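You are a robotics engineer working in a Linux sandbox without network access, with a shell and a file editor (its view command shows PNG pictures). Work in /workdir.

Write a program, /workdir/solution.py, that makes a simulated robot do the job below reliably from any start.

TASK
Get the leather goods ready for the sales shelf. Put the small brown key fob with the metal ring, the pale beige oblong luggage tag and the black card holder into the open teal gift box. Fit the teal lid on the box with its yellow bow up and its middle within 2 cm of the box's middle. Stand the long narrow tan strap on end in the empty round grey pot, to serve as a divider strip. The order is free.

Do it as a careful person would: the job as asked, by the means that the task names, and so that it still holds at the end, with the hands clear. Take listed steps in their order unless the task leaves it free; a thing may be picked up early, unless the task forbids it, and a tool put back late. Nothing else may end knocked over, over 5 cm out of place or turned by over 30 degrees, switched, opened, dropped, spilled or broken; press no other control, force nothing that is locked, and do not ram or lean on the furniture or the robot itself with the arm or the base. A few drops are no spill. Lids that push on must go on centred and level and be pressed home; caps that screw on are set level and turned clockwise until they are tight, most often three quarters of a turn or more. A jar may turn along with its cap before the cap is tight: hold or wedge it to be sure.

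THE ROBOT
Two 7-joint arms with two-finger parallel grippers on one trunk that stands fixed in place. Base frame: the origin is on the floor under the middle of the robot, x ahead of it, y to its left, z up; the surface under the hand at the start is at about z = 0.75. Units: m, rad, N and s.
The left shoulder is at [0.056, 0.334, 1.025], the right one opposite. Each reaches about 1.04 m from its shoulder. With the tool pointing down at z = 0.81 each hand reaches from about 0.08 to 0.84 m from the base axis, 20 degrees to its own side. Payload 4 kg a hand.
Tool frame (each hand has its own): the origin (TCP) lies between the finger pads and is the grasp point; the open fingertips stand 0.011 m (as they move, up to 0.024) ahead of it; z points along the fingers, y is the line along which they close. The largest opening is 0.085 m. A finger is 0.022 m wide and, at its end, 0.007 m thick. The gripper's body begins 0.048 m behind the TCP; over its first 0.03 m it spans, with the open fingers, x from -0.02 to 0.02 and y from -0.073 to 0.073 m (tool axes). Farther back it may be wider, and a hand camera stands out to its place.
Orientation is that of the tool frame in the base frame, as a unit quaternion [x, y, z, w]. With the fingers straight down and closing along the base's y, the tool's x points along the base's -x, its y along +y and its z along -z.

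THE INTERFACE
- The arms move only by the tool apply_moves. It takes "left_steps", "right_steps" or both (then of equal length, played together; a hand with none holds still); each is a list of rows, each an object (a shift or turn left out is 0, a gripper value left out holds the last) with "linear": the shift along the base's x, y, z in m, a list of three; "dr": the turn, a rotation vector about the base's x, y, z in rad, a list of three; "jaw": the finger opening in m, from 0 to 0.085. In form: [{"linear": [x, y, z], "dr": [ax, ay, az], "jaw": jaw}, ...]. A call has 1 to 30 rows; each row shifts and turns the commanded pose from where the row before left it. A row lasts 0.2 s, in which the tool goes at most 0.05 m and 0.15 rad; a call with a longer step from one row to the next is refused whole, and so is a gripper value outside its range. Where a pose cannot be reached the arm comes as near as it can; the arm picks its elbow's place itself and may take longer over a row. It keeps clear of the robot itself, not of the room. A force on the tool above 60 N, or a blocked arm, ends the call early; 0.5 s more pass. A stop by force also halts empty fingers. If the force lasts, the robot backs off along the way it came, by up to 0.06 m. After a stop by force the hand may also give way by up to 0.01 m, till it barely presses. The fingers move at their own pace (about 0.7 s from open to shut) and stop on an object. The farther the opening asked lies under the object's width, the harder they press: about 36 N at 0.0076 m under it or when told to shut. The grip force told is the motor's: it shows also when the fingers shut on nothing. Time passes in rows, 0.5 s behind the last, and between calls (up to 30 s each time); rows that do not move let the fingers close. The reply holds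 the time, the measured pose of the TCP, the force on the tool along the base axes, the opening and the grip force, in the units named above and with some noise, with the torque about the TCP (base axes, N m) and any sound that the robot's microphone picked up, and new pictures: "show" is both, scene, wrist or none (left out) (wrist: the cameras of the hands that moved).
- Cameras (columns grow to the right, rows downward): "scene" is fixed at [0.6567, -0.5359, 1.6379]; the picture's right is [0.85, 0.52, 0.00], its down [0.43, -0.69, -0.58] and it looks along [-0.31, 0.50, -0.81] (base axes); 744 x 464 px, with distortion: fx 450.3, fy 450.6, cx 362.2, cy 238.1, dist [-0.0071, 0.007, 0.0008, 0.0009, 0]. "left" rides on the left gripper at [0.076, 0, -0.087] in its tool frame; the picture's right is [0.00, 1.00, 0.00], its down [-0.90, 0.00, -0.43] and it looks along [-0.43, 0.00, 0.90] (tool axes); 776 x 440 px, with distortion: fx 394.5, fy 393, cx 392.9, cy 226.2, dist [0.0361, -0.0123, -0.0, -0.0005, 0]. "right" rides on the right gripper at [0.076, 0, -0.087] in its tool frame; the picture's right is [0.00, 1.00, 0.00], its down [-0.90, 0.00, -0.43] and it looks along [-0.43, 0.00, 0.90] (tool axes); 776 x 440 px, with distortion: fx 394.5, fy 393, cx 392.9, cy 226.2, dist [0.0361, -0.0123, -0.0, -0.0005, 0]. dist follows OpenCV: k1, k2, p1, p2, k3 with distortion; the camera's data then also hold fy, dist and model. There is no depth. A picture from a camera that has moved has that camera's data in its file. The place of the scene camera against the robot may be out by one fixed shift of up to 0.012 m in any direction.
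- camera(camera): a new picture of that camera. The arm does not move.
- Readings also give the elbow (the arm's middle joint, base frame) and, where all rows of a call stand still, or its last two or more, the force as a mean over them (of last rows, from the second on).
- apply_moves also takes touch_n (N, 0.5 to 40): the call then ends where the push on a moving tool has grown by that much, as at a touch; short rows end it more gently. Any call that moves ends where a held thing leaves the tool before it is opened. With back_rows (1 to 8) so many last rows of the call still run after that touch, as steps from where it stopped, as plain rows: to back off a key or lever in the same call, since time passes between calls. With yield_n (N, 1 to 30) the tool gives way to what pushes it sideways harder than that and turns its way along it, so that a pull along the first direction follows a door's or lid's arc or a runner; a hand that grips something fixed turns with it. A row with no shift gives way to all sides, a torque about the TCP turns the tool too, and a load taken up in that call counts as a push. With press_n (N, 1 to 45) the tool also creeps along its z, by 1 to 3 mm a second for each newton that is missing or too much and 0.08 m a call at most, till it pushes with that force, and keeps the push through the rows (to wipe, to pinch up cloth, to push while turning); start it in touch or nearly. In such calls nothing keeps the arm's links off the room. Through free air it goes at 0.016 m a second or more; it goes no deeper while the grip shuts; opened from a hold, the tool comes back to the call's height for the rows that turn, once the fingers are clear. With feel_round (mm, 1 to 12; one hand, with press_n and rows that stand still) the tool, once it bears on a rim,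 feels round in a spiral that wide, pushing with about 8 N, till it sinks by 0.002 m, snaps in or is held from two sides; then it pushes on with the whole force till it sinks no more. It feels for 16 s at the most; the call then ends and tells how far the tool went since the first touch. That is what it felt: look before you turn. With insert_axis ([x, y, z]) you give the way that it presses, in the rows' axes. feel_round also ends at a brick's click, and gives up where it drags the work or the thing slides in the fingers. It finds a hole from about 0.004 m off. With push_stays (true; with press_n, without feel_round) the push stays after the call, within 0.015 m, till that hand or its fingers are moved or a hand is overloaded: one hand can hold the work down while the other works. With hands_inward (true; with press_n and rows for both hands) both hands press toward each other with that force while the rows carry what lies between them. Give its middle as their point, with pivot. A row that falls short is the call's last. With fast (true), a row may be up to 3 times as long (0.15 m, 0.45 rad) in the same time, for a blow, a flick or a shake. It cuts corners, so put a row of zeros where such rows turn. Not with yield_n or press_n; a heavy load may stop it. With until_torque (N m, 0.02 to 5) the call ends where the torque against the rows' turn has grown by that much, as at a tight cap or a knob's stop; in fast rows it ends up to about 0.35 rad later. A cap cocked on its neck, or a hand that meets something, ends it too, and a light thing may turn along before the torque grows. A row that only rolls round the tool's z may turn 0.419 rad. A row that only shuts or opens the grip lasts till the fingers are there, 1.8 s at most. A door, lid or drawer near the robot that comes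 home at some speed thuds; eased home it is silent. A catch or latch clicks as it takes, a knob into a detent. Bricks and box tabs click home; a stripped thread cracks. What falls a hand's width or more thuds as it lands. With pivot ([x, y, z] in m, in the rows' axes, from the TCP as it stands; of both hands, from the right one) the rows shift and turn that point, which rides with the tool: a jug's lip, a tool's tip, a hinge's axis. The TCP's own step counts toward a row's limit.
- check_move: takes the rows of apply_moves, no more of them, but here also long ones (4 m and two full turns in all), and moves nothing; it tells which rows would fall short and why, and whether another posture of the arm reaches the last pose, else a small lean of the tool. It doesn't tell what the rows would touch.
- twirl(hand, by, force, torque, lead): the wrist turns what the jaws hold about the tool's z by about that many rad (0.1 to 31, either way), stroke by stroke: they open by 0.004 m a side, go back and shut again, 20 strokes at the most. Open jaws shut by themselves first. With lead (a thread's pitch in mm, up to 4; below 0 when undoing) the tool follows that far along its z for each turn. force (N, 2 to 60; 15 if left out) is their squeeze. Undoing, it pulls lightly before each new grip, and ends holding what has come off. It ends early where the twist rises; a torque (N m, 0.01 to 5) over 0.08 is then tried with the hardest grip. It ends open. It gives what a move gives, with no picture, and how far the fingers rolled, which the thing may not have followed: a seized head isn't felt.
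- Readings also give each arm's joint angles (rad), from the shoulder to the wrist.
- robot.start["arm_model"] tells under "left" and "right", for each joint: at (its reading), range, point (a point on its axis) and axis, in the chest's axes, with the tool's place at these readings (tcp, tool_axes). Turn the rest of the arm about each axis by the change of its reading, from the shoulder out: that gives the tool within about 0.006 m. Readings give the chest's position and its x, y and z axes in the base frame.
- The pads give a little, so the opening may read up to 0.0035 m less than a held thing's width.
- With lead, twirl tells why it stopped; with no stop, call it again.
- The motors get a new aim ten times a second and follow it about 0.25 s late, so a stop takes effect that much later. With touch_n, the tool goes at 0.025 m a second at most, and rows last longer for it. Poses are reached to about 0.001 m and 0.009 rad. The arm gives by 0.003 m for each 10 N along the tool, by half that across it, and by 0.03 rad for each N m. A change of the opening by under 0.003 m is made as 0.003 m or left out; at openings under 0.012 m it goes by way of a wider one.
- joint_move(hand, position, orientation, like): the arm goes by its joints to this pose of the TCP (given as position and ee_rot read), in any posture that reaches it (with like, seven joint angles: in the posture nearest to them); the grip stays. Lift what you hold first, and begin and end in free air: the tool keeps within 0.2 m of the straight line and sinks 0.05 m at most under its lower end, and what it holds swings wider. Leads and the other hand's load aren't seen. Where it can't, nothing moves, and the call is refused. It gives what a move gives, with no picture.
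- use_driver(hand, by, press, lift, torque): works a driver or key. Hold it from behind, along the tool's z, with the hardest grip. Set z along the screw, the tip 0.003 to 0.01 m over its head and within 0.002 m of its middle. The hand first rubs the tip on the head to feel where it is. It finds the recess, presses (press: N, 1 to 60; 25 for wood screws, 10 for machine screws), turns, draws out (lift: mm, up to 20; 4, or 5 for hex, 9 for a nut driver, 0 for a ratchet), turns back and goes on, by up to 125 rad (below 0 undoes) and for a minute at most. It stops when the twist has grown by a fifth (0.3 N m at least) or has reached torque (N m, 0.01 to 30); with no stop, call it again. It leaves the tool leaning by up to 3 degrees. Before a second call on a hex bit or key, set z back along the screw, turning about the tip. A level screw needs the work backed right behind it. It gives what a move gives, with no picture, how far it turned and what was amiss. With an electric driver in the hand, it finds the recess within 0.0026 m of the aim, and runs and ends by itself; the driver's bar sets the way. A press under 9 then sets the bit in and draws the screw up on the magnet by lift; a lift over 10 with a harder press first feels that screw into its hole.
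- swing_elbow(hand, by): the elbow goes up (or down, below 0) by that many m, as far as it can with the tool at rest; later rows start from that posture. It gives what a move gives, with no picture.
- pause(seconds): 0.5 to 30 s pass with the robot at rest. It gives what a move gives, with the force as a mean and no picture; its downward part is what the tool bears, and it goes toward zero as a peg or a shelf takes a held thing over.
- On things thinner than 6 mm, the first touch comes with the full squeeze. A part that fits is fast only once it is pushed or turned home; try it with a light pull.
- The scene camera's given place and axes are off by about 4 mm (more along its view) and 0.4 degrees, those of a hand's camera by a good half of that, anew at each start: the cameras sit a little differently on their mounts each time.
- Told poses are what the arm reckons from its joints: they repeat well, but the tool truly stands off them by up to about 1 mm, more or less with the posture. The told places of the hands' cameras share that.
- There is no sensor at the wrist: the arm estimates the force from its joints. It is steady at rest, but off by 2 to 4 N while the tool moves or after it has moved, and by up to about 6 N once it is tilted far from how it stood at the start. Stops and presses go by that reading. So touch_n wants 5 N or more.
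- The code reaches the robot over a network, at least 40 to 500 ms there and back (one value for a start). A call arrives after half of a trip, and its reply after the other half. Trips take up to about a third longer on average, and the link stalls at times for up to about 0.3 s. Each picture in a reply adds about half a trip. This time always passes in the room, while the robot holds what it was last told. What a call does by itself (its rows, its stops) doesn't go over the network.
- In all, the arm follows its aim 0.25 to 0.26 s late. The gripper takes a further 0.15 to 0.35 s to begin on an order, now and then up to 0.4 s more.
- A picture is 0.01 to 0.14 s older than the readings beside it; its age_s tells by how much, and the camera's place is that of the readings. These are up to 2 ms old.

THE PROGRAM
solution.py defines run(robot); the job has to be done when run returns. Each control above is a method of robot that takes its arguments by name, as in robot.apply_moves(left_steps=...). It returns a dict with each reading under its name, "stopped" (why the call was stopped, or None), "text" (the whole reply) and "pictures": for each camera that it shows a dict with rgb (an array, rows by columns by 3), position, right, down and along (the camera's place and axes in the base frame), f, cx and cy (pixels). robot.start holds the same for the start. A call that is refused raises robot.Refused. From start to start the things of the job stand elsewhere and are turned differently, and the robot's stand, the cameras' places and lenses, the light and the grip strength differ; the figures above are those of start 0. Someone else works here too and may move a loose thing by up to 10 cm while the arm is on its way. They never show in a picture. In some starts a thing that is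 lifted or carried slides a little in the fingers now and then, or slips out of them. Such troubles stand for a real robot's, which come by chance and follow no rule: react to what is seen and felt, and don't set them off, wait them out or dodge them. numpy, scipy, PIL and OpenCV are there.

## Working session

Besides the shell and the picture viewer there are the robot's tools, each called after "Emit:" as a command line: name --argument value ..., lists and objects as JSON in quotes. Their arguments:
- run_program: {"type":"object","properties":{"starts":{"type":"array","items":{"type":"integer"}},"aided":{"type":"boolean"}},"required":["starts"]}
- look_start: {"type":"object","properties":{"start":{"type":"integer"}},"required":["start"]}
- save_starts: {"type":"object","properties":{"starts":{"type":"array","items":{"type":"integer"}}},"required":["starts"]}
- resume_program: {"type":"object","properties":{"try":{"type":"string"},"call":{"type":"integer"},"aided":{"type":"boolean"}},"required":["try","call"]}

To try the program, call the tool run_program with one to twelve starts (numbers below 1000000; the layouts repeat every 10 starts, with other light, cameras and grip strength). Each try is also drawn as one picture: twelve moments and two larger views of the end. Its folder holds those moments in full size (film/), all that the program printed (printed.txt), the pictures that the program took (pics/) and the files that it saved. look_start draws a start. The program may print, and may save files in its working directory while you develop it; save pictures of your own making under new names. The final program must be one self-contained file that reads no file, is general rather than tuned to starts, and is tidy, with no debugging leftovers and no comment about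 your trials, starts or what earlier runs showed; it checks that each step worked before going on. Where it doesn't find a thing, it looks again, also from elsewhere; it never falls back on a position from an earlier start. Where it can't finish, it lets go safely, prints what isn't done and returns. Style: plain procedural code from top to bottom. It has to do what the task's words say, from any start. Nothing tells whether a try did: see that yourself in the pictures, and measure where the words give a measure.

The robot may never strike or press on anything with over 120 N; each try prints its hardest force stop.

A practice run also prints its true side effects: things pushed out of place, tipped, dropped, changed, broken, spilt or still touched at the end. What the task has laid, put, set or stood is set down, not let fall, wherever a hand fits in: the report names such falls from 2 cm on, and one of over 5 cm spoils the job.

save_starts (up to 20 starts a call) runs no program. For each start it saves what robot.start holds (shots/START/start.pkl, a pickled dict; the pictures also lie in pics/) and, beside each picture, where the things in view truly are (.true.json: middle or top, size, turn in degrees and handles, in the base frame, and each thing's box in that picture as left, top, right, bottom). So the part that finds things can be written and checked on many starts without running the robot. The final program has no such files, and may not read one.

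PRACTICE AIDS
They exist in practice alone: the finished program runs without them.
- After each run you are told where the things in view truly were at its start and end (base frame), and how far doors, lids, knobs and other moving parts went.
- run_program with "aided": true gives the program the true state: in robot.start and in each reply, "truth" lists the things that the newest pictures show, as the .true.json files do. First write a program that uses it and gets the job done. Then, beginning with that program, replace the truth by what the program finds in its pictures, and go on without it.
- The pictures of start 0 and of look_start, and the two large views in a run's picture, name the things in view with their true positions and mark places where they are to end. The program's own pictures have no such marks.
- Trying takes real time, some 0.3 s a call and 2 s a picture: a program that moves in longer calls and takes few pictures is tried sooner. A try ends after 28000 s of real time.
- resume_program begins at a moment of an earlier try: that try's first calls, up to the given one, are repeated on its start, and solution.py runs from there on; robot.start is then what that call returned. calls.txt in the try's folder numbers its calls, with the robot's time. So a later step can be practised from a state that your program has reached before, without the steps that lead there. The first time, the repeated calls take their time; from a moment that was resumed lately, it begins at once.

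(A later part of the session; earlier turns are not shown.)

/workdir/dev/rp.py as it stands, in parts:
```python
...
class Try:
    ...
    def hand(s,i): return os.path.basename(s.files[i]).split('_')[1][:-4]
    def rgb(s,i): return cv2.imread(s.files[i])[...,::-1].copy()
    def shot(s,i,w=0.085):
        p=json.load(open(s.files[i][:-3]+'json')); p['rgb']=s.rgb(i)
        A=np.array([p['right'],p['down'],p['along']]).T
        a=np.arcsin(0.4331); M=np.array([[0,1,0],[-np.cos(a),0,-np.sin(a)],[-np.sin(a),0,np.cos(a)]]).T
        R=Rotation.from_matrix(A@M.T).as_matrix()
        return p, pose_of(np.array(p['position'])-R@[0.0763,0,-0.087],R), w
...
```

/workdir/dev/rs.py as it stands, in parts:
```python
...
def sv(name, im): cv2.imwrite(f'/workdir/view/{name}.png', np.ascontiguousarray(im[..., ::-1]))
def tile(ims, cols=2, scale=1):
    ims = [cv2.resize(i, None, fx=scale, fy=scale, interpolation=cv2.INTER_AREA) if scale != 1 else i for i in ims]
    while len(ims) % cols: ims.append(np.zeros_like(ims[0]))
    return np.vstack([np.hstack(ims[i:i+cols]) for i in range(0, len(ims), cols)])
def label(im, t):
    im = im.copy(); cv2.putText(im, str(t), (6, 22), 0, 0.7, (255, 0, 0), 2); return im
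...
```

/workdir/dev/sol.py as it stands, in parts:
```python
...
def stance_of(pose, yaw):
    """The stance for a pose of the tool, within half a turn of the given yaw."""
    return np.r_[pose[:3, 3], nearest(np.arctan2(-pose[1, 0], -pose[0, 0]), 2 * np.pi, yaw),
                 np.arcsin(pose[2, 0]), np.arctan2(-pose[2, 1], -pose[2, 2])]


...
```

```bash
cd /workdir && sed -n 1,110p solution.py; grep -n "^def " solution.py | awk -F'[ (]' '{printf "%s %s; ", $1, $2}'
```

```text
"""Pack the key fob, luggage tag and card holder into the gift box, fit its lid and stand the strap in the pot."""
from contextlib import suppress

import cv2
import numpy as np
from scipy.optimize import least_squares
from scipy.spatial.transform import Rotation

TABLE = 0.75
CLEAR = TABLE + 0.21                      # height at which a hand and its load pass over the things
AREA = (0.22, 0.88, -0.62, 0.62)          # x and y limits of the search
CELL = 0.003                              # side of a cell in the map of the bare table
UP = np.array([0.0, 0.0, 1.0])
SIDE = {'left': 1, 'right': -1}
GOODS = ('card holder', 'luggage tag', 'key fob')
FACES = ('card holder', 'upturned card holder')
TALL = ('box', 'lid', 'pot')
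RIM = TABLE + 0.097                       # height of the box's rim
FLOOR = 0.004                             # thickness of the box's and the pot's bottom
LID_DEPTH = 0.026                         # how far the lid goes down over the rim
LEAN = 0.2                                # how far the strap leans towards the pot's rim when it is let go
SLUMP = 0.54                              # how far it leans if its foot slides to the opposite wall
PATIENCE = 900                            # seconds after which the work on one thing is given up
REACH = 0.69                              # how far from its shoulder a hand can work, pointing down
POSTURE = [0, 0.1, 0, 1.6, 0, 1.4, 2.0]   # joint angles of a resting arm, elbow up and far from all limits

# A stance is the tool's (x, y, z, yaw, tilt, roll); at zero angles the fingers point down, the camera on the
# robot's side. These are the left hand's; the right hand's are their mirror images.
REST = (0.38, 0.36, 1.12, 1.2, 0, 0)
SURVEY = ((0.36, 0.25, 1.17, 0, 0, 0), (0.47, 0.2, 1.1, 0, 0, 0), (0.46, 0.27, 1.1, np.pi, 0, 0),
          (0.45, 0.25, 0.95, np.pi, 0, 0), (0.44, 0.25, 0.95, 0, 0, 0))
LOOKOUTS = ((0.38, 0.05, 1.15, 0, 0, 0), (0.56, 0.02, 1.1, 0, 0, 0), (0.52, 0.02, 1.1, np.pi, 0, 0),
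            (0.46, 0.3, 1.12, np.pi / 2, 0, 0), (0.38, 0.3, 1.15, 0.1, 0, 0))

# Colours as ranges of (log R/G, log B/G, log G), counted from the colour of the cutting mat.
COLOURS = {
    'brown': ((0.55, -0.60, -2.0), (0.90, -0.20, -0.1)),
    'tan': ((0.42, -0.58, -1.5), (0.68, -0.24, 0.3)),
    'shaded tan': ((0.42, -0.60, -2.6), (0.90, -0.20, 0.3)),
    'beige': ((0.31, -0.40, -1.2), (0.48, -0.15, 0.6)),
    'yellow': ((0.12, -1.30, -1.3), (0.55, -0.15, 0.9)),
    'black': ((0.12, -0.15, -3.0), (0.36, 0.10, -0.7)),
    'grey': ((0.13, -0.13, -1.5), (0.31, 0.05, 0.8)),
    'shaded grey': ((0.13, -0.20, -3.5), (0.33, 0.05, 0.8)),
    'white': ((0.05, -0.10, -0.3), (0.31, 0.16, 0.8)),
    'teal': ((-3.0, -0.10, -2.2), (-0.11, 0.18, 0.4)),
    'slate': ((-0.25, -0.03, -3.5), (0.17, 0.28, -0.6)),
    'mat': ((-0.10, -0.08, -0.8), (0.13, 0.08, 0.7)),
}


# ---------------------------------------------------------------- geometry

def turn(vector):
    return Rotation.from_rotvec(vector).as_matrix()


def pose_of(position, axes=np.eye(3)):
    pose = np.eye(4)
    pose[:3, :3], pose[:3, 3] = axes, position
    return pose


def flat_pose(position, yaw):
    return pose_of(position, turn(UP * yaw))


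def carry(pose, points):
    return np.asarray(points) @ pose[:3, :3].T + pose[:3, 3]


def yaw_of(pose):
    return np.arctan2(pose[1, 0], pose[0, 0])


def heading(yaw):
    return np.array([np.cos(yaw), np.sin(yaw), 0.0])


def nearest(angle, period, wanted):
    """The angle plus the whole number of periods that brings it nearest to the wanted one."""
    return angle + np.round((wanted - angle) / period) * period


def lattice(xs, ys, zs):
    return np.stack(np.meshgrid(xs, ys, zs, indexing='ij'), -1).reshape(-1, 3).astype(float)


def patch(half_x, half_y, z, nx, ny):
    return lattice(np.linspace(-half_x, half_x, nx), np.linspace(-half_y, half_y, ny), [z])


def sides(half_x, half_y, z, corner=0.0, step=0.003):
    """Points along the straight sides of a rectangle, each followed by its outward normal."""
    rows = []
    for sign in (-1, 1):
        for x in np.linspace(corner - half_x, half_x - corner, max(3, int(2 * (half_x - corner) / step))):
            rows.append([x, sign * half_y, z, 0, sign, 0])
        for y in np.linspace(corner - half_y, half_y - corner, max(3, int(2 * (half_y - corner) / step))):
            rows.append([sign * half_x, y, z, sign, 0, 0])
    return np.array(rows)


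def circle(radius, z, count):
    normals = np.array([heading(angle) for angle in np.arange(count) * 2 * np.pi / count])
    return np.hstack([normals * radius + UP * z, normals])


# ---------------------------------------------------------------- the things
# A thing's frame lies on its underside, with x along its length.
54:def turn; 58:def pose_of; 64:def flat_pose; 68:def carry; 72:def yaw_of; 76:def heading; 80:def nearest; 85:def lattice; 89:def patch; 93:def sides; 104:def circle; 118:def leather_piece; 127:def key_fob; 137:def card_holder; 154:def upturned_card_holder; 161:def box_lid; 174:def gift_box; 185:def round_pot; 221:def fingertip; 226:def finger_blocks; 237:def hand_points; 250:def stance_pose; 254:def stance_of; 260:def at_height; 264:def shifted; 268:def mirrored; 272:def other; 276:def from_shoulder; 280:def wrist_yaw; 286:def drawn_in; 295:def project; 306:def sample; 311:def mask_at; 318:def level_grid; 323:def hide; 332:def remount; 337:def tones_of; 346:def make_view; 360:def coloured; 364:def light_at; 370:def mat_tone; 384:def texture_matches; 400:def find_mount; 438:def colour_agreement; 450:def likely_poses; 472:def find_edges; 495:def fit_thing; 515:def notch_shows; 523:def sightings; 536:def best_of; 543:def around; 549:def tool_pose; 554:def opening; 558:def grips; 562:def holds; 566:def steps_along; 576:def swept; 583:def rows_along; 590:def arrived; 599:def touched; 603:def move; 620:def move_both; 633:def set_jaw; 637:def rise; 644:def rest; 658:def travel; 665:def in_reach; 671:def settle; 677:def snapshot; 682:def look; 686:def past_tall_things; 695:def map_table; 704:def survey; 724:def near; 729:def notice; 747:def look_down; 754:def nearer_hand; 758:def find_stray; 775:def search; 802:def look_over; 814:def gaps; 827:def room; 831:def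 stack_of; 842:def is_table; 848:def is_open; 853:def risk; 862:def span; 866:def way_to; 871:def choose_hand; 877:def touching; 884:def grasps; 900:def failures; 906:def choose_grasp; 916:def plan_grasp; 929:def vain_slides; 935:def slide_shifts; 953:def pressing_spot; 961:def slides; 981:def placing_yaw; 986:def loaded_points; 991:def hazard; 1006:def within_stretch; 1011:def routes; 1026:def is_clear; 1033:def midway_stance; 1046:def box_entry; 1062:def over_box; 1066:def box_entries; 1076:def pot_entries; 1101:def lower; 1115:def make_room; 1131:def in_fingers; 1141:def close_on; 1165:def take; 1186:def bring; 1201:def hand_over; 1208:def let_go; 1217:def put_back; 1229:def look_past_load; 1254:def home_in; 1262:def lay_in_box; 1272:def hand_at; 1276:def lies_in_box; 1290:def pack; 1296:def lid_stance; 1304:def lid_lookout; 1310:def fit_lid; 1329:def lid_is_on; 1338:def close_box; 1344:def lean_strap; 1354:def on_rim; 1361:def slump_yaw; 1369:def stand_up_again; 1381:def release_strap; 1392:def set_in_pot; 1402:def strap_stands; 1415:def stand_strap; 1425:def achieve; 1443:def run; 
```

```bash
cd /workdir && sed -n 549,684p solution.py; sed -n 842,875p solution.py; sed -n 981,1164p solution.py
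```

```text
def tool_pose(job, hand):
    reading = job['reading']
    return pose_of(reading[hand + '_position'], Rotation.from_quat(reading[hand + '_ee_rot']).as_matrix())


def opening(job, hand):
    return job['reading'][hand + '_gripper_width']


def grips(job, hand):
    return job['reading'][hand + '_grasp_force'] > 8 and opening(job, hand) > 0.002


def holds(job, hand, name):
    return grips(job, hand) and abs(opening(job, hand) - GRIPS[name]['width']) < 0.004


def steps_along(path, step=0.04, swing=0.14):
    """The path of stances, filled in so that no shift is longer than step and no turn wider than swing."""
    stances = [path[0]]
    for start, end in zip(path, path[1:]):
        change = end - start
        count = int(max(np.linalg.norm(change[:3]) / step, np.linalg.norm(change[3:]) / swing)) + 1
        stances += list(np.linspace(start, end, count + 1)[1:])
    return np.array(stances)


def swept(path, points):
    """Where the points of the tool frame are at each small step of the path."""
    stances = steps_along(path, 0.02, 0.1)
    axes = Rotation.from_euler('ZYX', stances[:, 3:] + [0, np.pi, 0]).as_matrix()
    return np.asarray(points) @ axes.transpose(0, 2, 1) + stances[:, None, :3]


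def rows_along(stances):
    poses = [stance_pose(stance) for stance in stances]
    return [{'linear': (end - start)[:3, 3].tolist(),
             'dr': Rotation.from_matrix(end[:3, :3] @ start[:3, :3].T).as_rotvec().tolist()}
            for start, end in zip(poses, poses[1:])]


def arrived(job, hand, stance):
    """Whether the hand is at the stance; the commanded stance is kept in step either way."""
    gap = np.linalg.inv(stance_pose(stance)) @ tool_pose(job, hand)
    there = (not job['reading']['stopped'] and np.linalg.norm(gap[:3, 3]) < 0.007
             and Rotation.from_matrix(gap[:3, :3]).magnitude() < 0.03)
    job['aim'][hand] = stance if there else stance_of(tool_pose(job, hand), (job['aim'][hand][3] + stance[3]) / 2)
    return there


def touched(job):
    return 'force on the tool changed' in (job['reading']['stopped'] or '')


def move(job, hand, *path, jaw=None, step=0.04, touch=None):
    """Go straight from stance to stance. True if the hand got to the last.
    With touch, a move straight down stops at a push of so many newtons."""
    stances = steps_along([job['aim'][hand], *path], step)
    for i in range(0, len(stances) - 1, 30):
        part = stances[i:i + 31]
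        rows = rows_along(part)
        if jaw is not None:
            rows[0]['jaw'] = jaw
        job['reading'] = job['robot'].apply_moves(**{hand + '_steps': rows}, **({'touch_n': touch} if touch else {}))
        if not arrived(job, hand, part[-1]):
            if touched(job):
                job['aim'][hand] = at_height(part[-1], job['aim'][hand][2])
            return False
    return True


def move_both(job, stance):
    """Bring the left hand to the stance and the right hand to its mirror image, with open fingers."""
    rows = {hand: rows_along(steps_along([job['aim'][hand], mirrored(hand, stance)])) for hand in SIDE}
    count = max(len(own) for own in rows.values())
    for own in rows.values():
        own += [{'linear': [0, 0, 0]}] * (count - len(own))
        own[0]['jaw'] = 0.085
    for i in range(0, count, 30):
        job['reading'] = job['robot'].apply_moves(**{hand + '_steps': rows[hand][i:i + 30] for hand in SIDE})
    for hand in SIDE:
        arrived(job, hand, mirrored(hand, stance))


def set_jaw(job, hand, width):
    job['reading'] = job['robot'].apply_moves(**{hand + '_steps': [{'jaw': width}] + [{'linear': [0, 0, 0]}] * 2})


def rise(job, hand, z=CLEAR):
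    """Go straight up to the height, on from wherever a stop ends the move."""
    for _ in range(3):
        if job['aim'][hand][2] < z - 0.002:
            move(job, hand, at_height(job['aim'][hand], z), step=0.025)


def rest(job, hand):
    """Bring the hand to its resting place, and unwind the arm if it has strayed from its plain posture."""
    stance = mirrored(hand, REST)
    if np.linalg.norm(job['aim'][hand] - stance) > 0.01:
        rise(job, hand)
        move(job, hand, stance)
    if abs(np.subtract(job['reading'][hand + '_joint angles'], POSTURE)).max() > 0.6:
        orientation = Rotation.from_matrix(stance_pose(stance)[:3, :3]).as_quat()
        with suppress(job['robot'].Refused):
            job['reading'] = job['robot'].joint_move(
                hand=hand, position=stance[:3].tolist(), orientation=orientation.tolist(), like=POSTURE)
            arrived(job, hand, stance)


def travel(job, hand, stance, jaw=None):
    """Go over everything to a stance in free air, with the other hand out of the way."""
    rest(job, other(hand))
    rise(job, hand)
    return move(job, hand, stance, jaw=jaw)


def in_reach(job, hand, path):
    stances = steps_along([job['aim'][hand], *path], 0.06, 0.2)
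    rows = rows_along(stances[np.linspace(0, len(stances) - 1, min(len(stances), 31)).round().astype(int)])
    return 'every row is in reach' in job['robot'].check_move(**{hand + '_steps': rows})['text']


def settle(job, hand):
    """Let the hand come to rest, and count its further moves from where it then is."""
    job['reading'] = job['robot'].pause(seconds=0.5)
    job['aim'][hand] = np.r_[tool_pose(job, hand)[:3, 3], job['aim'][hand][3:]]


def snapshot(job, hand):
    settle(job, hand)
    return job['robot'].camera(camera=hand)['pictures'][hand], tool_pose(job, hand), opening(job, hand)


def look(job, hand):
    return make_view(*snapshot(job, hand), job['mount'][hand], job['mat'][hand])

def is_table(job, points):
    """For each point: whether the bare table has been seen under it, or a thing of the job stood there."""
    bare = mask_at(job['table'], (points[:, :2] - AREA[::2]) / CELL)
    return bare | (gaps(job['surveyed'], points * [1, 1, 0] + UP * TABLE) < 0.02)


def is_open(job, points, skip):
    """For each point: whether it has the table under it, with nothing on it other than skip."""
    return is_table(job, points) & (gaps(job['where'], points * [1, 1, 0] + UP * TABLE, skip) > 0.005)


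def risk(job, points):
    """A cost for bringing the raised parts of the hand where no picture of the survey saw through to the table,
    and its lowest parts where the table has not been seen bare."""
    height = points[:, 2] - TABLE
    raised, low = points[(height > 0.04) & (height < 0.16)], points[height < 0.015]
    free = np.any([mask_at(view['bare'], project(view, raised)) for view in job['survey']], 0)
    return np.sum(~free) / max(1, len(raised)) + np.sum(~is_table(job, low)) / max(1, len(low)) / 2


def span(job, hand, name):
    return np.hypot(*from_shoulder(hand, job['where'][name][:3, 3])[:2])


def way_to(job, hand, target):
    """The hand's span to the target, counted longer for each time that it has found no route."""
    return span(job, hand, target) + 0.1 * job['stuck'].count(hand)


def choose_hand(job, name, target):
    """The hand that reaches the thing and has the shorter way to it and to its target."""
    spans = {hand: (span(job, hand, name), way_to(job, hand, target)) for hand in SIDE}
    return min(SIDE, key=lambda hand: (max(spans[hand][0], REACH), max(spans[hand])))

def placing_yaw(job, hand, position):
    """The yaw at which the load was taken, or the nearest that leaves the wrist room to turn at this position."""
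    return np.clip(job['loads'][hand]['from'][3], *sorted(wrist_yaw(hand, position, turned) for turned in (1.7, 4.5)))


def loaded_points(job, hand):
    load = job['loads'][hand]
    return np.vstack([hand_points(GRIPS[load['name']]['width']), carry(load['held'], THINGS[load['name']]['body'])])


def hazard(job, hand, path):
    """A cost for carrying the load along the path. Every step counts: the more, the higher it is and the less open
    and within reach the table on which the load would land if it slipped."""
    name, held = job['loads'][hand]['name'], job['loads'][hand]['held']
    places = swept(path, held[None, :3, 3])
    lengths, heights = np.linalg.norm(np.diff(places, axis=0), axis=2) + 0.001, places[1:, :, 2] - TABLE
    scatter = THINGS[name]['half'][0] + 0.2 * heights[..., None]
    ring = np.vstack([circle(0.5, 0, 6), circle(1, 0, 12)])[:, :3] * scatter
    ground = (places[1:] + ring - heights[..., None] * UP).reshape(-1, 3)
    far = np.min([np.hypot(*from_shoulder(either, ground)[:, :2].T) for either in SIDE], 0) > REACH
    tall = gaps(job['where'], ground, [*GOODS, *FACES, 'strap', name]) < 0.005
    taken = ~is_open(job, ground, [name]) + 2 * (tall | far)
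    return np.sum(lengths * (0.02 + 0.6 * heights + taken.reshape(len(lengths), -1).mean(1, keepdims=True)))


def within_stretch(hand, path, shortest=0.27, longest=0.73):
    stretch = np.linalg.norm(from_shoulder(hand, swept(path, [-0.31 * UP])), axis=-1)
    return shortest < stretch.min() and stretch.max() < longest


def routes(job, hand, ending):
    """Paths that lift the load and carry it level to the stances of the ending, best first, as (cost, path)."""
    start, found = job['aim'][hand], []
    first = at_height(start, ending[0][2])
    way = ending[0] - first
    aside = heading(np.arctan2(way[1], way[0]) + np.pi / 2)
    cost = hazard(job, hand, [start, first]) + hazard(job, hand, ending[:1] + ending[:-1])
    for share in (0.1, 0.3, 0.5, 0.7, 0.9):
        for offset in np.arange(-0.24, 0.25, 0.03):
            leg = [first, shifted(first + share * way, aside * offset), ending[0]]
            if abs(offset) < 0.02 + np.linalg.norm(way[:2]) and within_stretch(hand, leg):
                found.append((cost + hazard(job, hand, leg), leg[:2] + ending))
    return sorted(found, key=lambda route: route[0])


def is_clear(job, hand, path):
    """Whether the hand and its load pass the known things, and go low only where the table is open."""
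    points, skip = swept(path, loaded_points(job, hand)).reshape(-1, 3), [job['loads'][hand]['name']]
    low = points[points[:, 2] < TABLE + 0.07]
    return room(job, points, skip) > 0.01 and (not len(low) or is_open(job, low, skip).mean() > 0.9)


def midway_stance(job, hand):
    """The stance that sets the load down on open table, where both hands have room and a short way to it."""
    start, name, found = job['aim'][hand], job['loads'][hand]['name'], []
    points = carry(stance_pose(start), loaded_points(job, hand))
    for place in lattice(np.arange(0.34, 0.66, 0.02), np.arange(-0.24, 0.25, 0.02), [start[2]]):
        placed = points + place - start[:3]
        spans = [np.hypot(*from_shoulder(either, place)[:2]) for either in SIDE]
        surroundings = is_open(job, place + patch(0.09, 0.09, 0, 9, 9), [name]).mean()
        if max(spans) < REACH - 0.03 and np.linalg.norm(place - start[:3]) > 0.05 and room(job, placed, [name]) > 0.02:
            found.append((max(spans) - 2 * surroundings, np.r_[place, start[3:]]))
    return min(found, key=lambda spot: spot[0], default=(0, start))[1]


def box_entry(job, hand):
    """The stance in which the fingers and their load stand on the box's floor, along its diagonal.
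    Fingers that are too wide apart for that go in square to the walls, as deep as they fit."""
    name, held = job['loads'][hand]['name'], job['loads'][hand]['held']
    box, width, found = job['where']['box'], GRIPS[name]['width'] + 0.007, []
    whole, wide = hand_points(width), width > 0.075
    points = np.vstack([whole[whole[:, 2] > fingertip(width) - 0.095], carry(held, THINGS[name]['body'])])
    middle = nearest(yaw_of(box) + (0 if wide else np.pi / 4), np.pi / 2, placing_yaw(job, hand, box[:3, 3]))
    for yaw in [middle] if wide else middle + np.arange(-0.12, 0.13, 0.02):
        inside = points @ stance_pose(np.r_[0, 0, 0, yaw, 0, 0])[:3, :3].T @ box[:3, :3]
        low, high = inside.min(0), inside.max(0)
        height = RIM - TABLE - 0.031 + fingertip(width) if wide else FLOOR - low[2]
        found.append(((high - low)[:2].max(), np.r_[carry(box, [*-(low + high)[:2] / 2, height]), yaw, 0, 0]))
    return min(found, key=lambda entry: entry[0])[1]


def over_box(job, hand):
    return shifted(box_entry(job, hand), (RIM + 0.02 - TABLE - FLOOR) * UP)


def box_entries(job, hand):
    """Endings that bring the load broadside over the middle of a wall, and turn it only over the box's mouth."""
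    entry, above, found = box_entry(job, hand), over_box(job, hand), []
    outside = 0.085 + THINGS[job['loads'][hand]['name']]['half'][1]
    for way in yaw_of(job['where']['box']) + np.arange(4) * np.pi / 2:
        square = np.r_[above[:3], nearest(way + np.pi / 2, np.pi, entry[3]), 0, 0]
        found.append([shifted(square, heading(way) * outside), square, above, entry])
    return found


def pot_entries(job, hand):
    """Endings that bring the held strap to a spot near the pot, turn it upright about its foot and stand it in
    there, leaning a little away from the hand."""
    pot, points, found = job['where']['pot'][:3, 3], loaded_points(job, hand), []
    ends = carry(job['loads'][hand]['held'], [[-0.065, 0, 0.0015], [0.065, 0, 0.0015]])
    foot, head = sorted(ends, key=lambda end: end[0])
    level, upright = job['aim'][hand][4], np.pi / 2 - LEAN - np.arctan2(foot[2] - head[2], head[0] - foot[0])
    inward = -heading(wrist_yaw(hand, pot, 0))
    for yaw in wrist_yaw(hand, pot, np.arange(1.0, 5.4, 0.3)):
        for spot in (-0.056 * heading(yaw), 0.12 * inward, 0.22 * inward):
            for height in (0.035, 0.14):
                ending = []
                for away, z, share in ((1, height, 0), (1, max(height, 0.06), 0.25), (1, max(height, 0.1), 0.5),
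                                       (0.55, 0.105, 0.75), (0, 0.1, 1), (0, FLOOR + 0.001, 1)):
                    place = pot - 0.004 * heading(yaw) + away * spot + UP * z
                    stance = np.r_[place, yaw, level + share * (upright - level), 0]
                    ending.append(shifted(stance, -stance_pose(stance)[:3, :3] @ foot))
                free = room(job, carry(stance_pose(ending[-1]), points), ['strap', 'pot'])
                if free > 0.012 and within_stretch(hand, ending[-2:], 0.32, 0.68) and within_stretch(hand, ending):
                    found.append(ending)
    return found


# ---------------------------------------------------------------- taking and putting

def lower(job, hand, stance, beyond):
    """Go straight down to the stance and at most so far beyond it, until the hand feels a touch; an early touch
    counts only if it comes again. Returns how far above the stance it stopped, or infinity if it left the line."""
    for _ in range(3):
        start = at_height(job['aim'][hand], stance[2] + 0.012)
        if job['aim'][hand][2] <= start[2] or move(job, hand, start, step=0.005, touch=7):
            move(job, hand, at_height(start, stance[2] - beyond), step=0.002, touch=6)
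        early = touched(job) and job['aim'][hand][2] > stance[2] + 0.003
        if not early or not move(job, hand, shifted(job['aim'][hand], -0.005 * UP), step=0.002, touch=7):
            break
    gap = tool_pose(job, hand)[:3, 3] - stance[:3]
    return gap[2] if np.hypot(*gap[:2]) < 0.006 else np.inf


def make_room(job, hand, name, height=0.01):
    """Slide a flat piece to open table under the shut fingertips, if they meet it below this height."""
    job['failed'] = []
    for _, stance, shift in slides(job, hand, name)[:12]:
        above, end = at_height(stance, CLEAR - 0.03), shifted(stance, shift)
        if in_reach(job, hand, [above, stance, end, at_height(end, CLEAR)]):
            job['slid'].append((job['where'][name][:3, 3], stance, shift))
            if travel(job, hand, above, 0.0) and lower(job, hand, stance, 0.008) < height:
                pressing = shifted(job['aim'][hand], -0.0025 * UP)
                move(job, hand, pressing)
                move(job, hand, shifted(pressing, shift), step=0.005)
                job['where'][name] = pose_of(shift) @ job['where'][name]
            rise(job, hand)
            return


def in_fingers(view, name, held):
    """The held thing's pose in the tool frame as the view shows it, or None if it has shifted far."""
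    pose, quality, _ = fit_thing(view, name, view['tool'] @ held, GRIPPED if name == 'lid' else LYING,
                                 (0.009, 0.005, 0.003, 0.002) if name == 'lid' else (0.007, 0.004))
    now = np.linalg.inv(view['tool']) @ pose
    change = np.linalg.inv(held) @ now
    steady = np.linalg.norm(change[:3, 3]) < 0.014 and Rotation.from_matrix(change[:3, :3]).magnitude() < 0.1
    return now if quality > 0.5 and steady else None


def close_on(job, hand, name, stance):
    """Lower the open fingers round the thing, make sure that it is between them and shut them. True if they hold it."""
    grip, pose = GRIPS[name], job['where'][name]
    if not travel(job, hand, at_height(stance, max(CLEAR - 0.03, stance[2] + 0.05)), grip['open']):
        return False
    raised = lower(job, hand, stance, 0.006)
    if raised > 0.009:
        return False
    pose = pose_of(UP * raised) @ pose if raised > 0.002 and name != 'lid' else pose
    seen, quality, visible = fit_thing(past_tall_things(job, look(job, hand), name), name, pose, reaches=(0.005, 0.003))
    if visible < 0.4:
        seen = pose
    elif quality < 0.3 or np.any(abs(carry(np.linalg.inv(pose), seen[:3, 3])[:2]) > (0.007, 0.004)):
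        return False
    advance = (fingertip(grip['width']) - fingertip(grip['open'])) * np.cos(stance[4])
    move(job, hand, shifted(job['aim'][hand], UP * (advance + (0.001 if grip['z'] else -0.0005))))
    set_jaw(job, hand, 0.0)
    held = np.linalg.inv(tool_pose(job, hand)) @ seen
    held[1, 3] = 0
    job['loads'][hand] = {'name': name, 'from': job['aim'][hand], 'held': held}
    job['moved'].add(name)
    return holds(job, hand, name)
```

```bash
cd /workdir && cat > solution.py <<'E'
def run(robot):
    print(robot.start['text'][:1500])
    print(robot.start['stopped'])
E
cat dev/wrap.py | head -80
```

```text
# ================= development logging (not part of the final program)
import pickle as _pk, traceback as _tb
np.set_printoptions(precision=4, suppress=True, linewidth=200)
_L = {'log': open('log.txt', 'w'), 'shots': [], 'T': {}, 'depth': 0, 'job': None, 'n': 0}
_TN = {'key fob': 'leather key fob', 'luggage tag': 'leather luggage tag', 'strap': 'leather strap', 'card holder': 'plain card holder', 'lid': 'box lid', 'box': 'gift box', 'pot': 'brush pot'}
def _say(*a):
    j = _L['job']; print('%5.0f' % (j['reading']['t'] if j else 0), ' ' * _L['depth'], *a, file=_L['log'], flush=True)
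def _f(v):
    if isinstance(v, np.ndarray) and v.shape == (4, 4):
        e = Rotation.from_matrix(v[:3, :3]).as_euler('ZYX', degrees=True); return 'P(%.4f %.4f %.4f|%.1f %.1f %.1f)' % (*v[:3, 3], *e)
    if isinstance(v, np.ndarray): return '[' + ' '.join('%.4g' % x for x in np.round(v.ravel()[:8], 4)) + ']'
    if isinstance(v, dict) or callable(v): return ''
    if isinstance(v, (tuple, list)): return '(' + ' '.join(_f(x) for x in v[:4]) + ')'
    if isinstance(v, (float, np.floating)): return '%.4g' % v
    return str(v)
def _why():
    r = _L['job']['reading']; s = r['stopped']
    if s and 'force on the tool changed' in s: return 'touch'
    return 'STOP ' + s[:160] if s else 'SHORT ' + ' '.join(' '.join(l for l in r['text'].split('\n') if not l.startswith(('t:', 'left_', 'right_', 'chest'))).split())[:260] + str(r['left_joint angles']) + str(r['right_joint angles'])
def _wrap(name, pre=False, when=lambda r: True):
    f = globals()[name]
    def g(*a, **k):
        if a and isinstance(a[0], dict) and 'robot' in a[0]: _L['job'] = a[0]
        if pre: _say('>', name, *[_f(x) for x in a if name != 'bring']); _L['depth'] += 1
        try: r = f(*a, **k)
        finally: _L['depth'] -= pre
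        if when(r): _say('<' if pre else '=', name, *([] if pre else [_f(x) for x in (a[:2] + a[-1:] if name == 'move' else a[2:] if name == 'find_stray' else a)]), '->', _f(r), *([_why(), _f(_L['job']['aim'][a[1]])] if name == 'move' else []))
        return r
    globals()[name] = g
_snapshot = snapshot
def snapshot(job, hand):
    aim = job['aim'][hand]; settle(job, hand); r = job['robot'].camera(camera=hand); pic = r['pictures'][hand]
    T = {n: t for n, m in _TN.items() for t in r.get('truth') or [] if t['name'] == m and 'centre' in t}
    p = dict(pic); p['png'] = cv2.imencode('.png', p.pop('rgb'))[1]
    _L['shots'].append({'pic': p, 'hand': hand, 'tool': tool_pose(job, hand), 'w': opening(job, hand), 'T': T, 'where': dict(job['where']), 'load': dict(job['loads'].get(hand, {}))})
    ch = {n: t for n, t in T.items() if n not in _L['T'] or np.abs(np.subtract(t['centre'], _L['T'][n]['centre'])).max() > .0015 or abs(t['yaw'] - _L['T'][n]['yaw']) > 1.5 or t['tilt'] != _L['T'][n]['tilt']}
    _L['T'].update(ch)
    _say('shot', len(_L['shots']) - 1, hand, _f(job['aim'][hand]), 'off', _f(np.round((job['aim'][hand] - aim)[:3] * 1000, 1)), 'w', opening(job, hand), 'J', _f(np.round(job['reading'][hand + '_joint angles'], 1)), *['TRUE %s %s y%d t%d' % (n, t['centre'], t['yaw'], t['tilt']) for n, t in ch.items()])
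    return pic, tool_pose(job, hand), opening(job, hand)
_fit = fit_thing
def fit_thing(view, name, pose, *a, **k):
    r = _fit(view, name, pose, *a, **k)
    if not _L.get('quiet'): _say('fit', name, _f(r))
    return r
_sightings = sightings
def sightings(*a, **k):
    _L['quiet'] = True; r = _sightings(*a, **k); _L['quiet'] = False
    if r and len(_L['shots']) > 10 and a[1] not in ('box', 'pot'): _say('sight', a[1], *[_f(x) for x in r[:2]])
    return r
for _n in ('search', 'make_room', 'put_back', 'pack', 'close_box', 'stand_strap', 'bring', 'hand_over', 'set_in_pot'): _wrap(_n, True)
for _n in ('lower', 'in_fingers', 'choose_grasp', 'lid_is_on', 'strap_stands', 'lies_in_box', 'take', 'close_on', 'achieve'): _wrap(_n)
_wrap('move', when=lambda r: not r and _why() != 'touch'); _wrap('find_stray'); _wrap('in_reach', when=lambda r: not r); _wrap('holds', when=lambda r: not r)
_mv = move
def move(job, hand, *path, **k):
    if len(path) > 2: _say('path', hand, len(steps_along([job['aim'][hand], *path])), 'rows', *[_f(np.round(p[:5], 2)) for p in path[2:6]], '..', _f(np.round(path[-1][:5], 2)))
    r = _mv(job, hand, *path, **k)
    if len(path) > 2: _say('off', _f(np.round((tool_pose(job, hand)[:3, 3] - path[-1][:3]) * 1000, 1)))
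    return r
_run = run
def run(robot):
    try: _run(robot)
    except Exception: _say(_tb.format_exc()); raise
    finally:
        j = _L['job']; _pk.dump({'shots': _L['shots'], 'mount': j['mount'], 'mat': j['mat'], 'where': j['where']}, open('shots.pkl', 'wb'))
```

Emit:
resume_program --try "044_start534" --call 42 --aided true

```text
start 534: the program ran to its end; ended at 70 s after 0 calls; force stops 0; side effects: none; picture: runs/045_start534/film.png
truly, at the start (base frame, m): leather key fob middle [0.429, 0.302, 0.753], turned -93.0 degrees; gift box top [0.402, -0.028, 0.754], turned 11.0 degrees; leather luggage tag middle [0.522, -0.146, 0.751], turned -140.0 degrees; plain card holder middle [0.351, 0.177, 0.753], turned -163.0 degrees; box lid middle [0.507, -0.305, 0.776], turned 4.0 degrees; gift box middle [0.402, -0.028, 0.798], turned 11.0 degrees; leather strap middle [0.31, -0.159, 0.751], turned 75.0 degrees; brush pot top [0.377, -0.283, 0.754], turned 0.0 degrees; rivet press lever middle [0.728, 0.284, 1.039], turned to -0.0 degrees (shut 0.0, open 55.0); rivet press ram middle [0.69, 0.25, 0.895], slid to -0.0 (shut 0.0, open 0.026); brown whisker middle [0.588, 0.154, 0.756], turned -62.0 degrees; brown whisker middle [0.594, 0.105, 0.756], turned 74.0 degrees; brown nose middle [0.601, 0.131, 0.755], turned 96.0 degrees; brown cat holder middle [0.594, 0.13, 0.753], turned 96.0 degrees; crooked brown whisker middle [0.609, 0.159, 0.756], turned 144.0 degrees; brown whisker middle [0.613, 0.107, 0.756], turned -62.0 degrees
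truly, at the end (base frame, m): leather key fob middle [0.429, 0.302, 0.753], turned -93.0 degrees; gift box top [0.402, -0.028, 0.754], turned 12.0 degrees; leather luggage tag middle [0.522, -0.146, 0.751], turned -140.0 degrees; plain card holder middle [0.407, -0.035, 0.757], turned -135.0 degrees; box lid middle [0.507, -0.305, 0.776], turned 4.0 degrees; gift box middle [0.402, -0.028, 0.798], turned 12.0 degrees; leather strap middle [0.31, -0.159, 0.751], turned 75.0 degrees; brush pot top [0.377, -0.283, 0.754], turned 0.0 degrees; brown whisker middle [0.594, 0.105, 0.756], turned 74.0 degrees; brush pot middle [0.377, -0.283, 0.792], turned 0.0 degrees; brown whisker middle [0.613, 0.107, 0.756], turned -62.0 degrees; brown cat holder middle [0.594, 0.13, 0.753], turned 96.0 degrees; brown nose middle [0.601, 0.131, 0.755], turned 96.0 degrees; brown whisker middle [0.588, 0.154, 0.756], turned -62.0 degrees; crooked brown whisker middle [0.609, 0.159, 0.756], turned 144.0 degrees; pattern sheet middle [0.688, -0.004, 0.75], its own corners [[0.752, -0.001, 0.752], [0.706, 0.057, 0.75], [0.623, -0.008, 0.75], [0.669, -0.066, 0.75]], 100% lying open
truly, parts that move: rivet press lever turns from 0 (shut) to 55 (open) degrees: -0 at the start, -0 to -0 on the way, -0 at the end; rivet press ram slides from 0 (shut) to 26 (open) mm: -0 at the start, -0 to -0 on the way, -0 at the end; hot stamp ram slides from 0 (shut) to 26 (open) mm: -0 at the start, -0 to -0 on the way, -0 at the end
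t: 70.0
left_position: [0.3996, -0.0264, 0.8861]
left_ee_rot: [-0.481, 0.877, 0.001, 0.0]
left_force: [1.0, 0.5, -0.4]
left_wrist_torque: [-0.13, 0.06, 0.21]
left_gripper_width: 0.0155
left_grasp_force: 1.9
left_joint angles: [0.576, 0.627, -0.372, 1.574, 0.258, 0.991, 1.114]
left_elbow: [0.2691, 0.2011, 1.367]
right_position: [0.38, -0.3597, 1.1203]
right_ee_rot: [0.565, 0.825, 0.0, -0.001]
right_force: [-0.6, -1.1, -1.1]
right_wrist_torque: [0.24, 0.04, 0.05]
right_gripper_width: 0.0853
right_grasp_force: 0.0
right_joint angles: [-0.335, 0.026, -0.243, 1.595, 0.005, 1.522, 2.033]
right_elbow: [0.0671, -0.3379, 1.445]
left joints allow a turn about the tool's z of: [2.618, -5.236]
chest position: [-0.0, 0.0, 1.0247]
chest axes: [[1.0, 0.0, 0.0], [0.0, 1.0, 0.0], [0.0, 0.0, 1.0]]
stopped in row 19 (left hand): the held thing left the tool; the commanded pose is now the measured one
stopped in row 19 (left hand): the held thing left the tool; the commanded pose is now the measured one
```

```bash
cd /workdir && cp dev/sol.py solution.py && cat > dev/seq2.py <<'E'
from rp import *
for n in range(530,540):
    t=Try(f'044_start{n}')
    calls=[l.split() for l in open(f'/workdir/runs/044_start{n}/calls.txt')]
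    cams=[k for k,c in enumerate(calls) if c[3]=='camera']
    assert len(cams)==len(t.files)
    for i in range(10,len(t.files)-1):
        s=stance_of(t.shot(i)[1],0); s2=stance_of(t.shot(i+1)[1],0)
        if s[2]<0.81 and not (0.85<s2[2]<0.91) and not (s[2]>0.79 and abs(s2[2]-.99)<.02 and np.hypot(*(s2-s)[:2])>.1 and i+2<len(t.files) and np.hypot(*(stance_of(t.shot(i+2)[1],0)-s2)[:2])<.03):
            k=cams[i]
            print(n,i,t.hand(i),s[:3].round(2),'->',t.hand(i+1),s2[:3].round(2),' '.join(f"{c[0]}{c[3][0]}({float(c[1])-float(p[1]):.1f})" for p,c in zip(calls[k:cams[i+1]],calls[k+1:cams[i+1]+1])))
E
cd dev && python seq2.py
```

```text
530 15 left [ 0.45 -0.12  0.76] -> left [ 0.45 -0.12  0.99] 67a(2.2) 68a(3.3) 69c(0.1) 70a(3.2) 71p(1.1) 72c(0.0)
531 17 right [ 0.55 -0.3   0.76] -> right [0.52 0.08 0.99] 89a(1.0) 90a(1.6) 91c(0.5) 92a(4.9) 93a(1.6) 94a(1.4) 95a(1.8) 96p(1.1) 97c(0.2)
531 20 left [0.38 0.29 0.77] -> left [0.38 0.29 0.99] 109a(2.3) 110a(2.3) 111c(0.1) 112a(6.7) 113a(0.8) 114p(1.2) 115c(0.3)
533 15 right [ 0.37 -0.37  0.77] -> right [ 0.58 -0.19  0.99] 66a(1.3) 67a(2.4) 68c(0.7) 69a(3.8) 70a(1.9) 71a(1.7) 72a(3.4) 73c(0.4) 74a(3.5) 75p(1.4) 76c(0.3)
533 18 right [ 0.55 -0.21  0.77] -> right [0.53 0.14 0.99] 89a(1.4) 90a(2.1) 91c(0.6) 92a(4.6) 93a(2.1) 94a(1.7) 95a(1.6) 96p(1.4) 97c(0.4)
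534 11 left [0.35 0.18 0.77] -> left [ 0.4  -0.03  0.99] 39a(1.0) 40a(2.1) 41c(0.5) 42a(4.7) 43a(1.8) 44a(1.3) 45a(1.4) 46p(1.1) 47c(0.2)
534 14 right [ 0.52 -0.14  0.76] -> right [ 0.4  -0.03  0.99] 60a(1.0) 61a(2.2) 62c(0.4) 63a(4.0) 64a(1.8) 65a(1.5) 66a(1.4) 67p(1.2) 68c(0.1)
534 26 right [ 0.27 -0.15  0.77] -> right [ 0.38 -0.28  0.99] 139a(2.6) 140a(2.0) 141p(1.2) 142c(0.1)
535 16 right [ 0.42 -0.39  0.76] -> right [ 0.42 -0.39  0.99] 77a(2.3) 78a(1.6) 79c(0.0) 80a(5.0) 81p(1.1) 82c(0.0)
535 24 left [0.53 0.43 0.78] -> left [0.53 0.44 0.99] 133a(0.8) 134a(1.8) 135a(1.5) 136a(2.2) 137a(6.4) 138a(2.5) 139p(1.0) 140c(0.1)
535 36 left [0.39 0.2  0.77] -> right [ 0.54 -0.37  0.99] 222a(0.8) 223a(1.5) 224c(0.5) 225a(3.3) 226a(4.8) 227a(2.5) 228a(1.6) 229a(2.3) 230a(6.3) 231a(2.6) 232p(1.0) 233c(0.1)
536 15 right [ 0.42 -0.36  0.77] -> right [0.54 0.1  0.99] 67a(0.9) 68a(1.8) 69c(0.4) 70a(4.8) 71a(1.6) 72a(1.4) 73a(1.6) 74p(1.1) 75c(0.1)
537 11 left [0.42 0.38 0.77] -> left [0.43 0.15 0.99] 39a(1.2) 40a(1.7) 41c(0.7) 42a(3.2) 43a(1.9) 44a(1.6) 45a(5.5) 46c(0.3) 47a(2.9) 48p(1.3) 49c(0.2)
537 17 right [ 0.58 -0.4   0.77] -> right [ 0.57 -0.37  0.99] 85a(1.1) 86a(1.9) 87c(0.5) 88a(2.1) 89a(1.9) 90a(1.6) 91a(3.4) 92c(0.3) 93a(3.5) 94p(1.2) 95c(0.3)
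539 11 left [0.4  0.18 0.77] -> left [0.4  0.18 0.99] 39a(3.3) 40a(2.5) 41c(0.4) 42a(6.9) 43p(1.2) 44c(0.3)
539 18 right [ 0.39 -0.37  0.76] -> left [ 0.44 -0.2   0.99] 86a(1.3) 87a(2.3) 88c(0.6) 89a(3.0) 90a(5.0) 91a(2.6) 92a(1.6) 93a(2.5) 94a(5.0) 95c(0.3) 96a(3.8) 97p(1.3) 98c(0.3)
```

```bash
cd /workdir && cmp dev/sol.py solution.py && echo restored; cd dev && python - <<'E'
from rp import *
L=[('533',16),('536',16),('536',19),('537',12),('537',18),('531',18),('530',15),('535',16),('539',11)]
sv('s', tile([label(Try('044_start'+n).rgb(i), f'{n} #{i}') for n,i in L],3,0.66))
E
```

```text
restored
```

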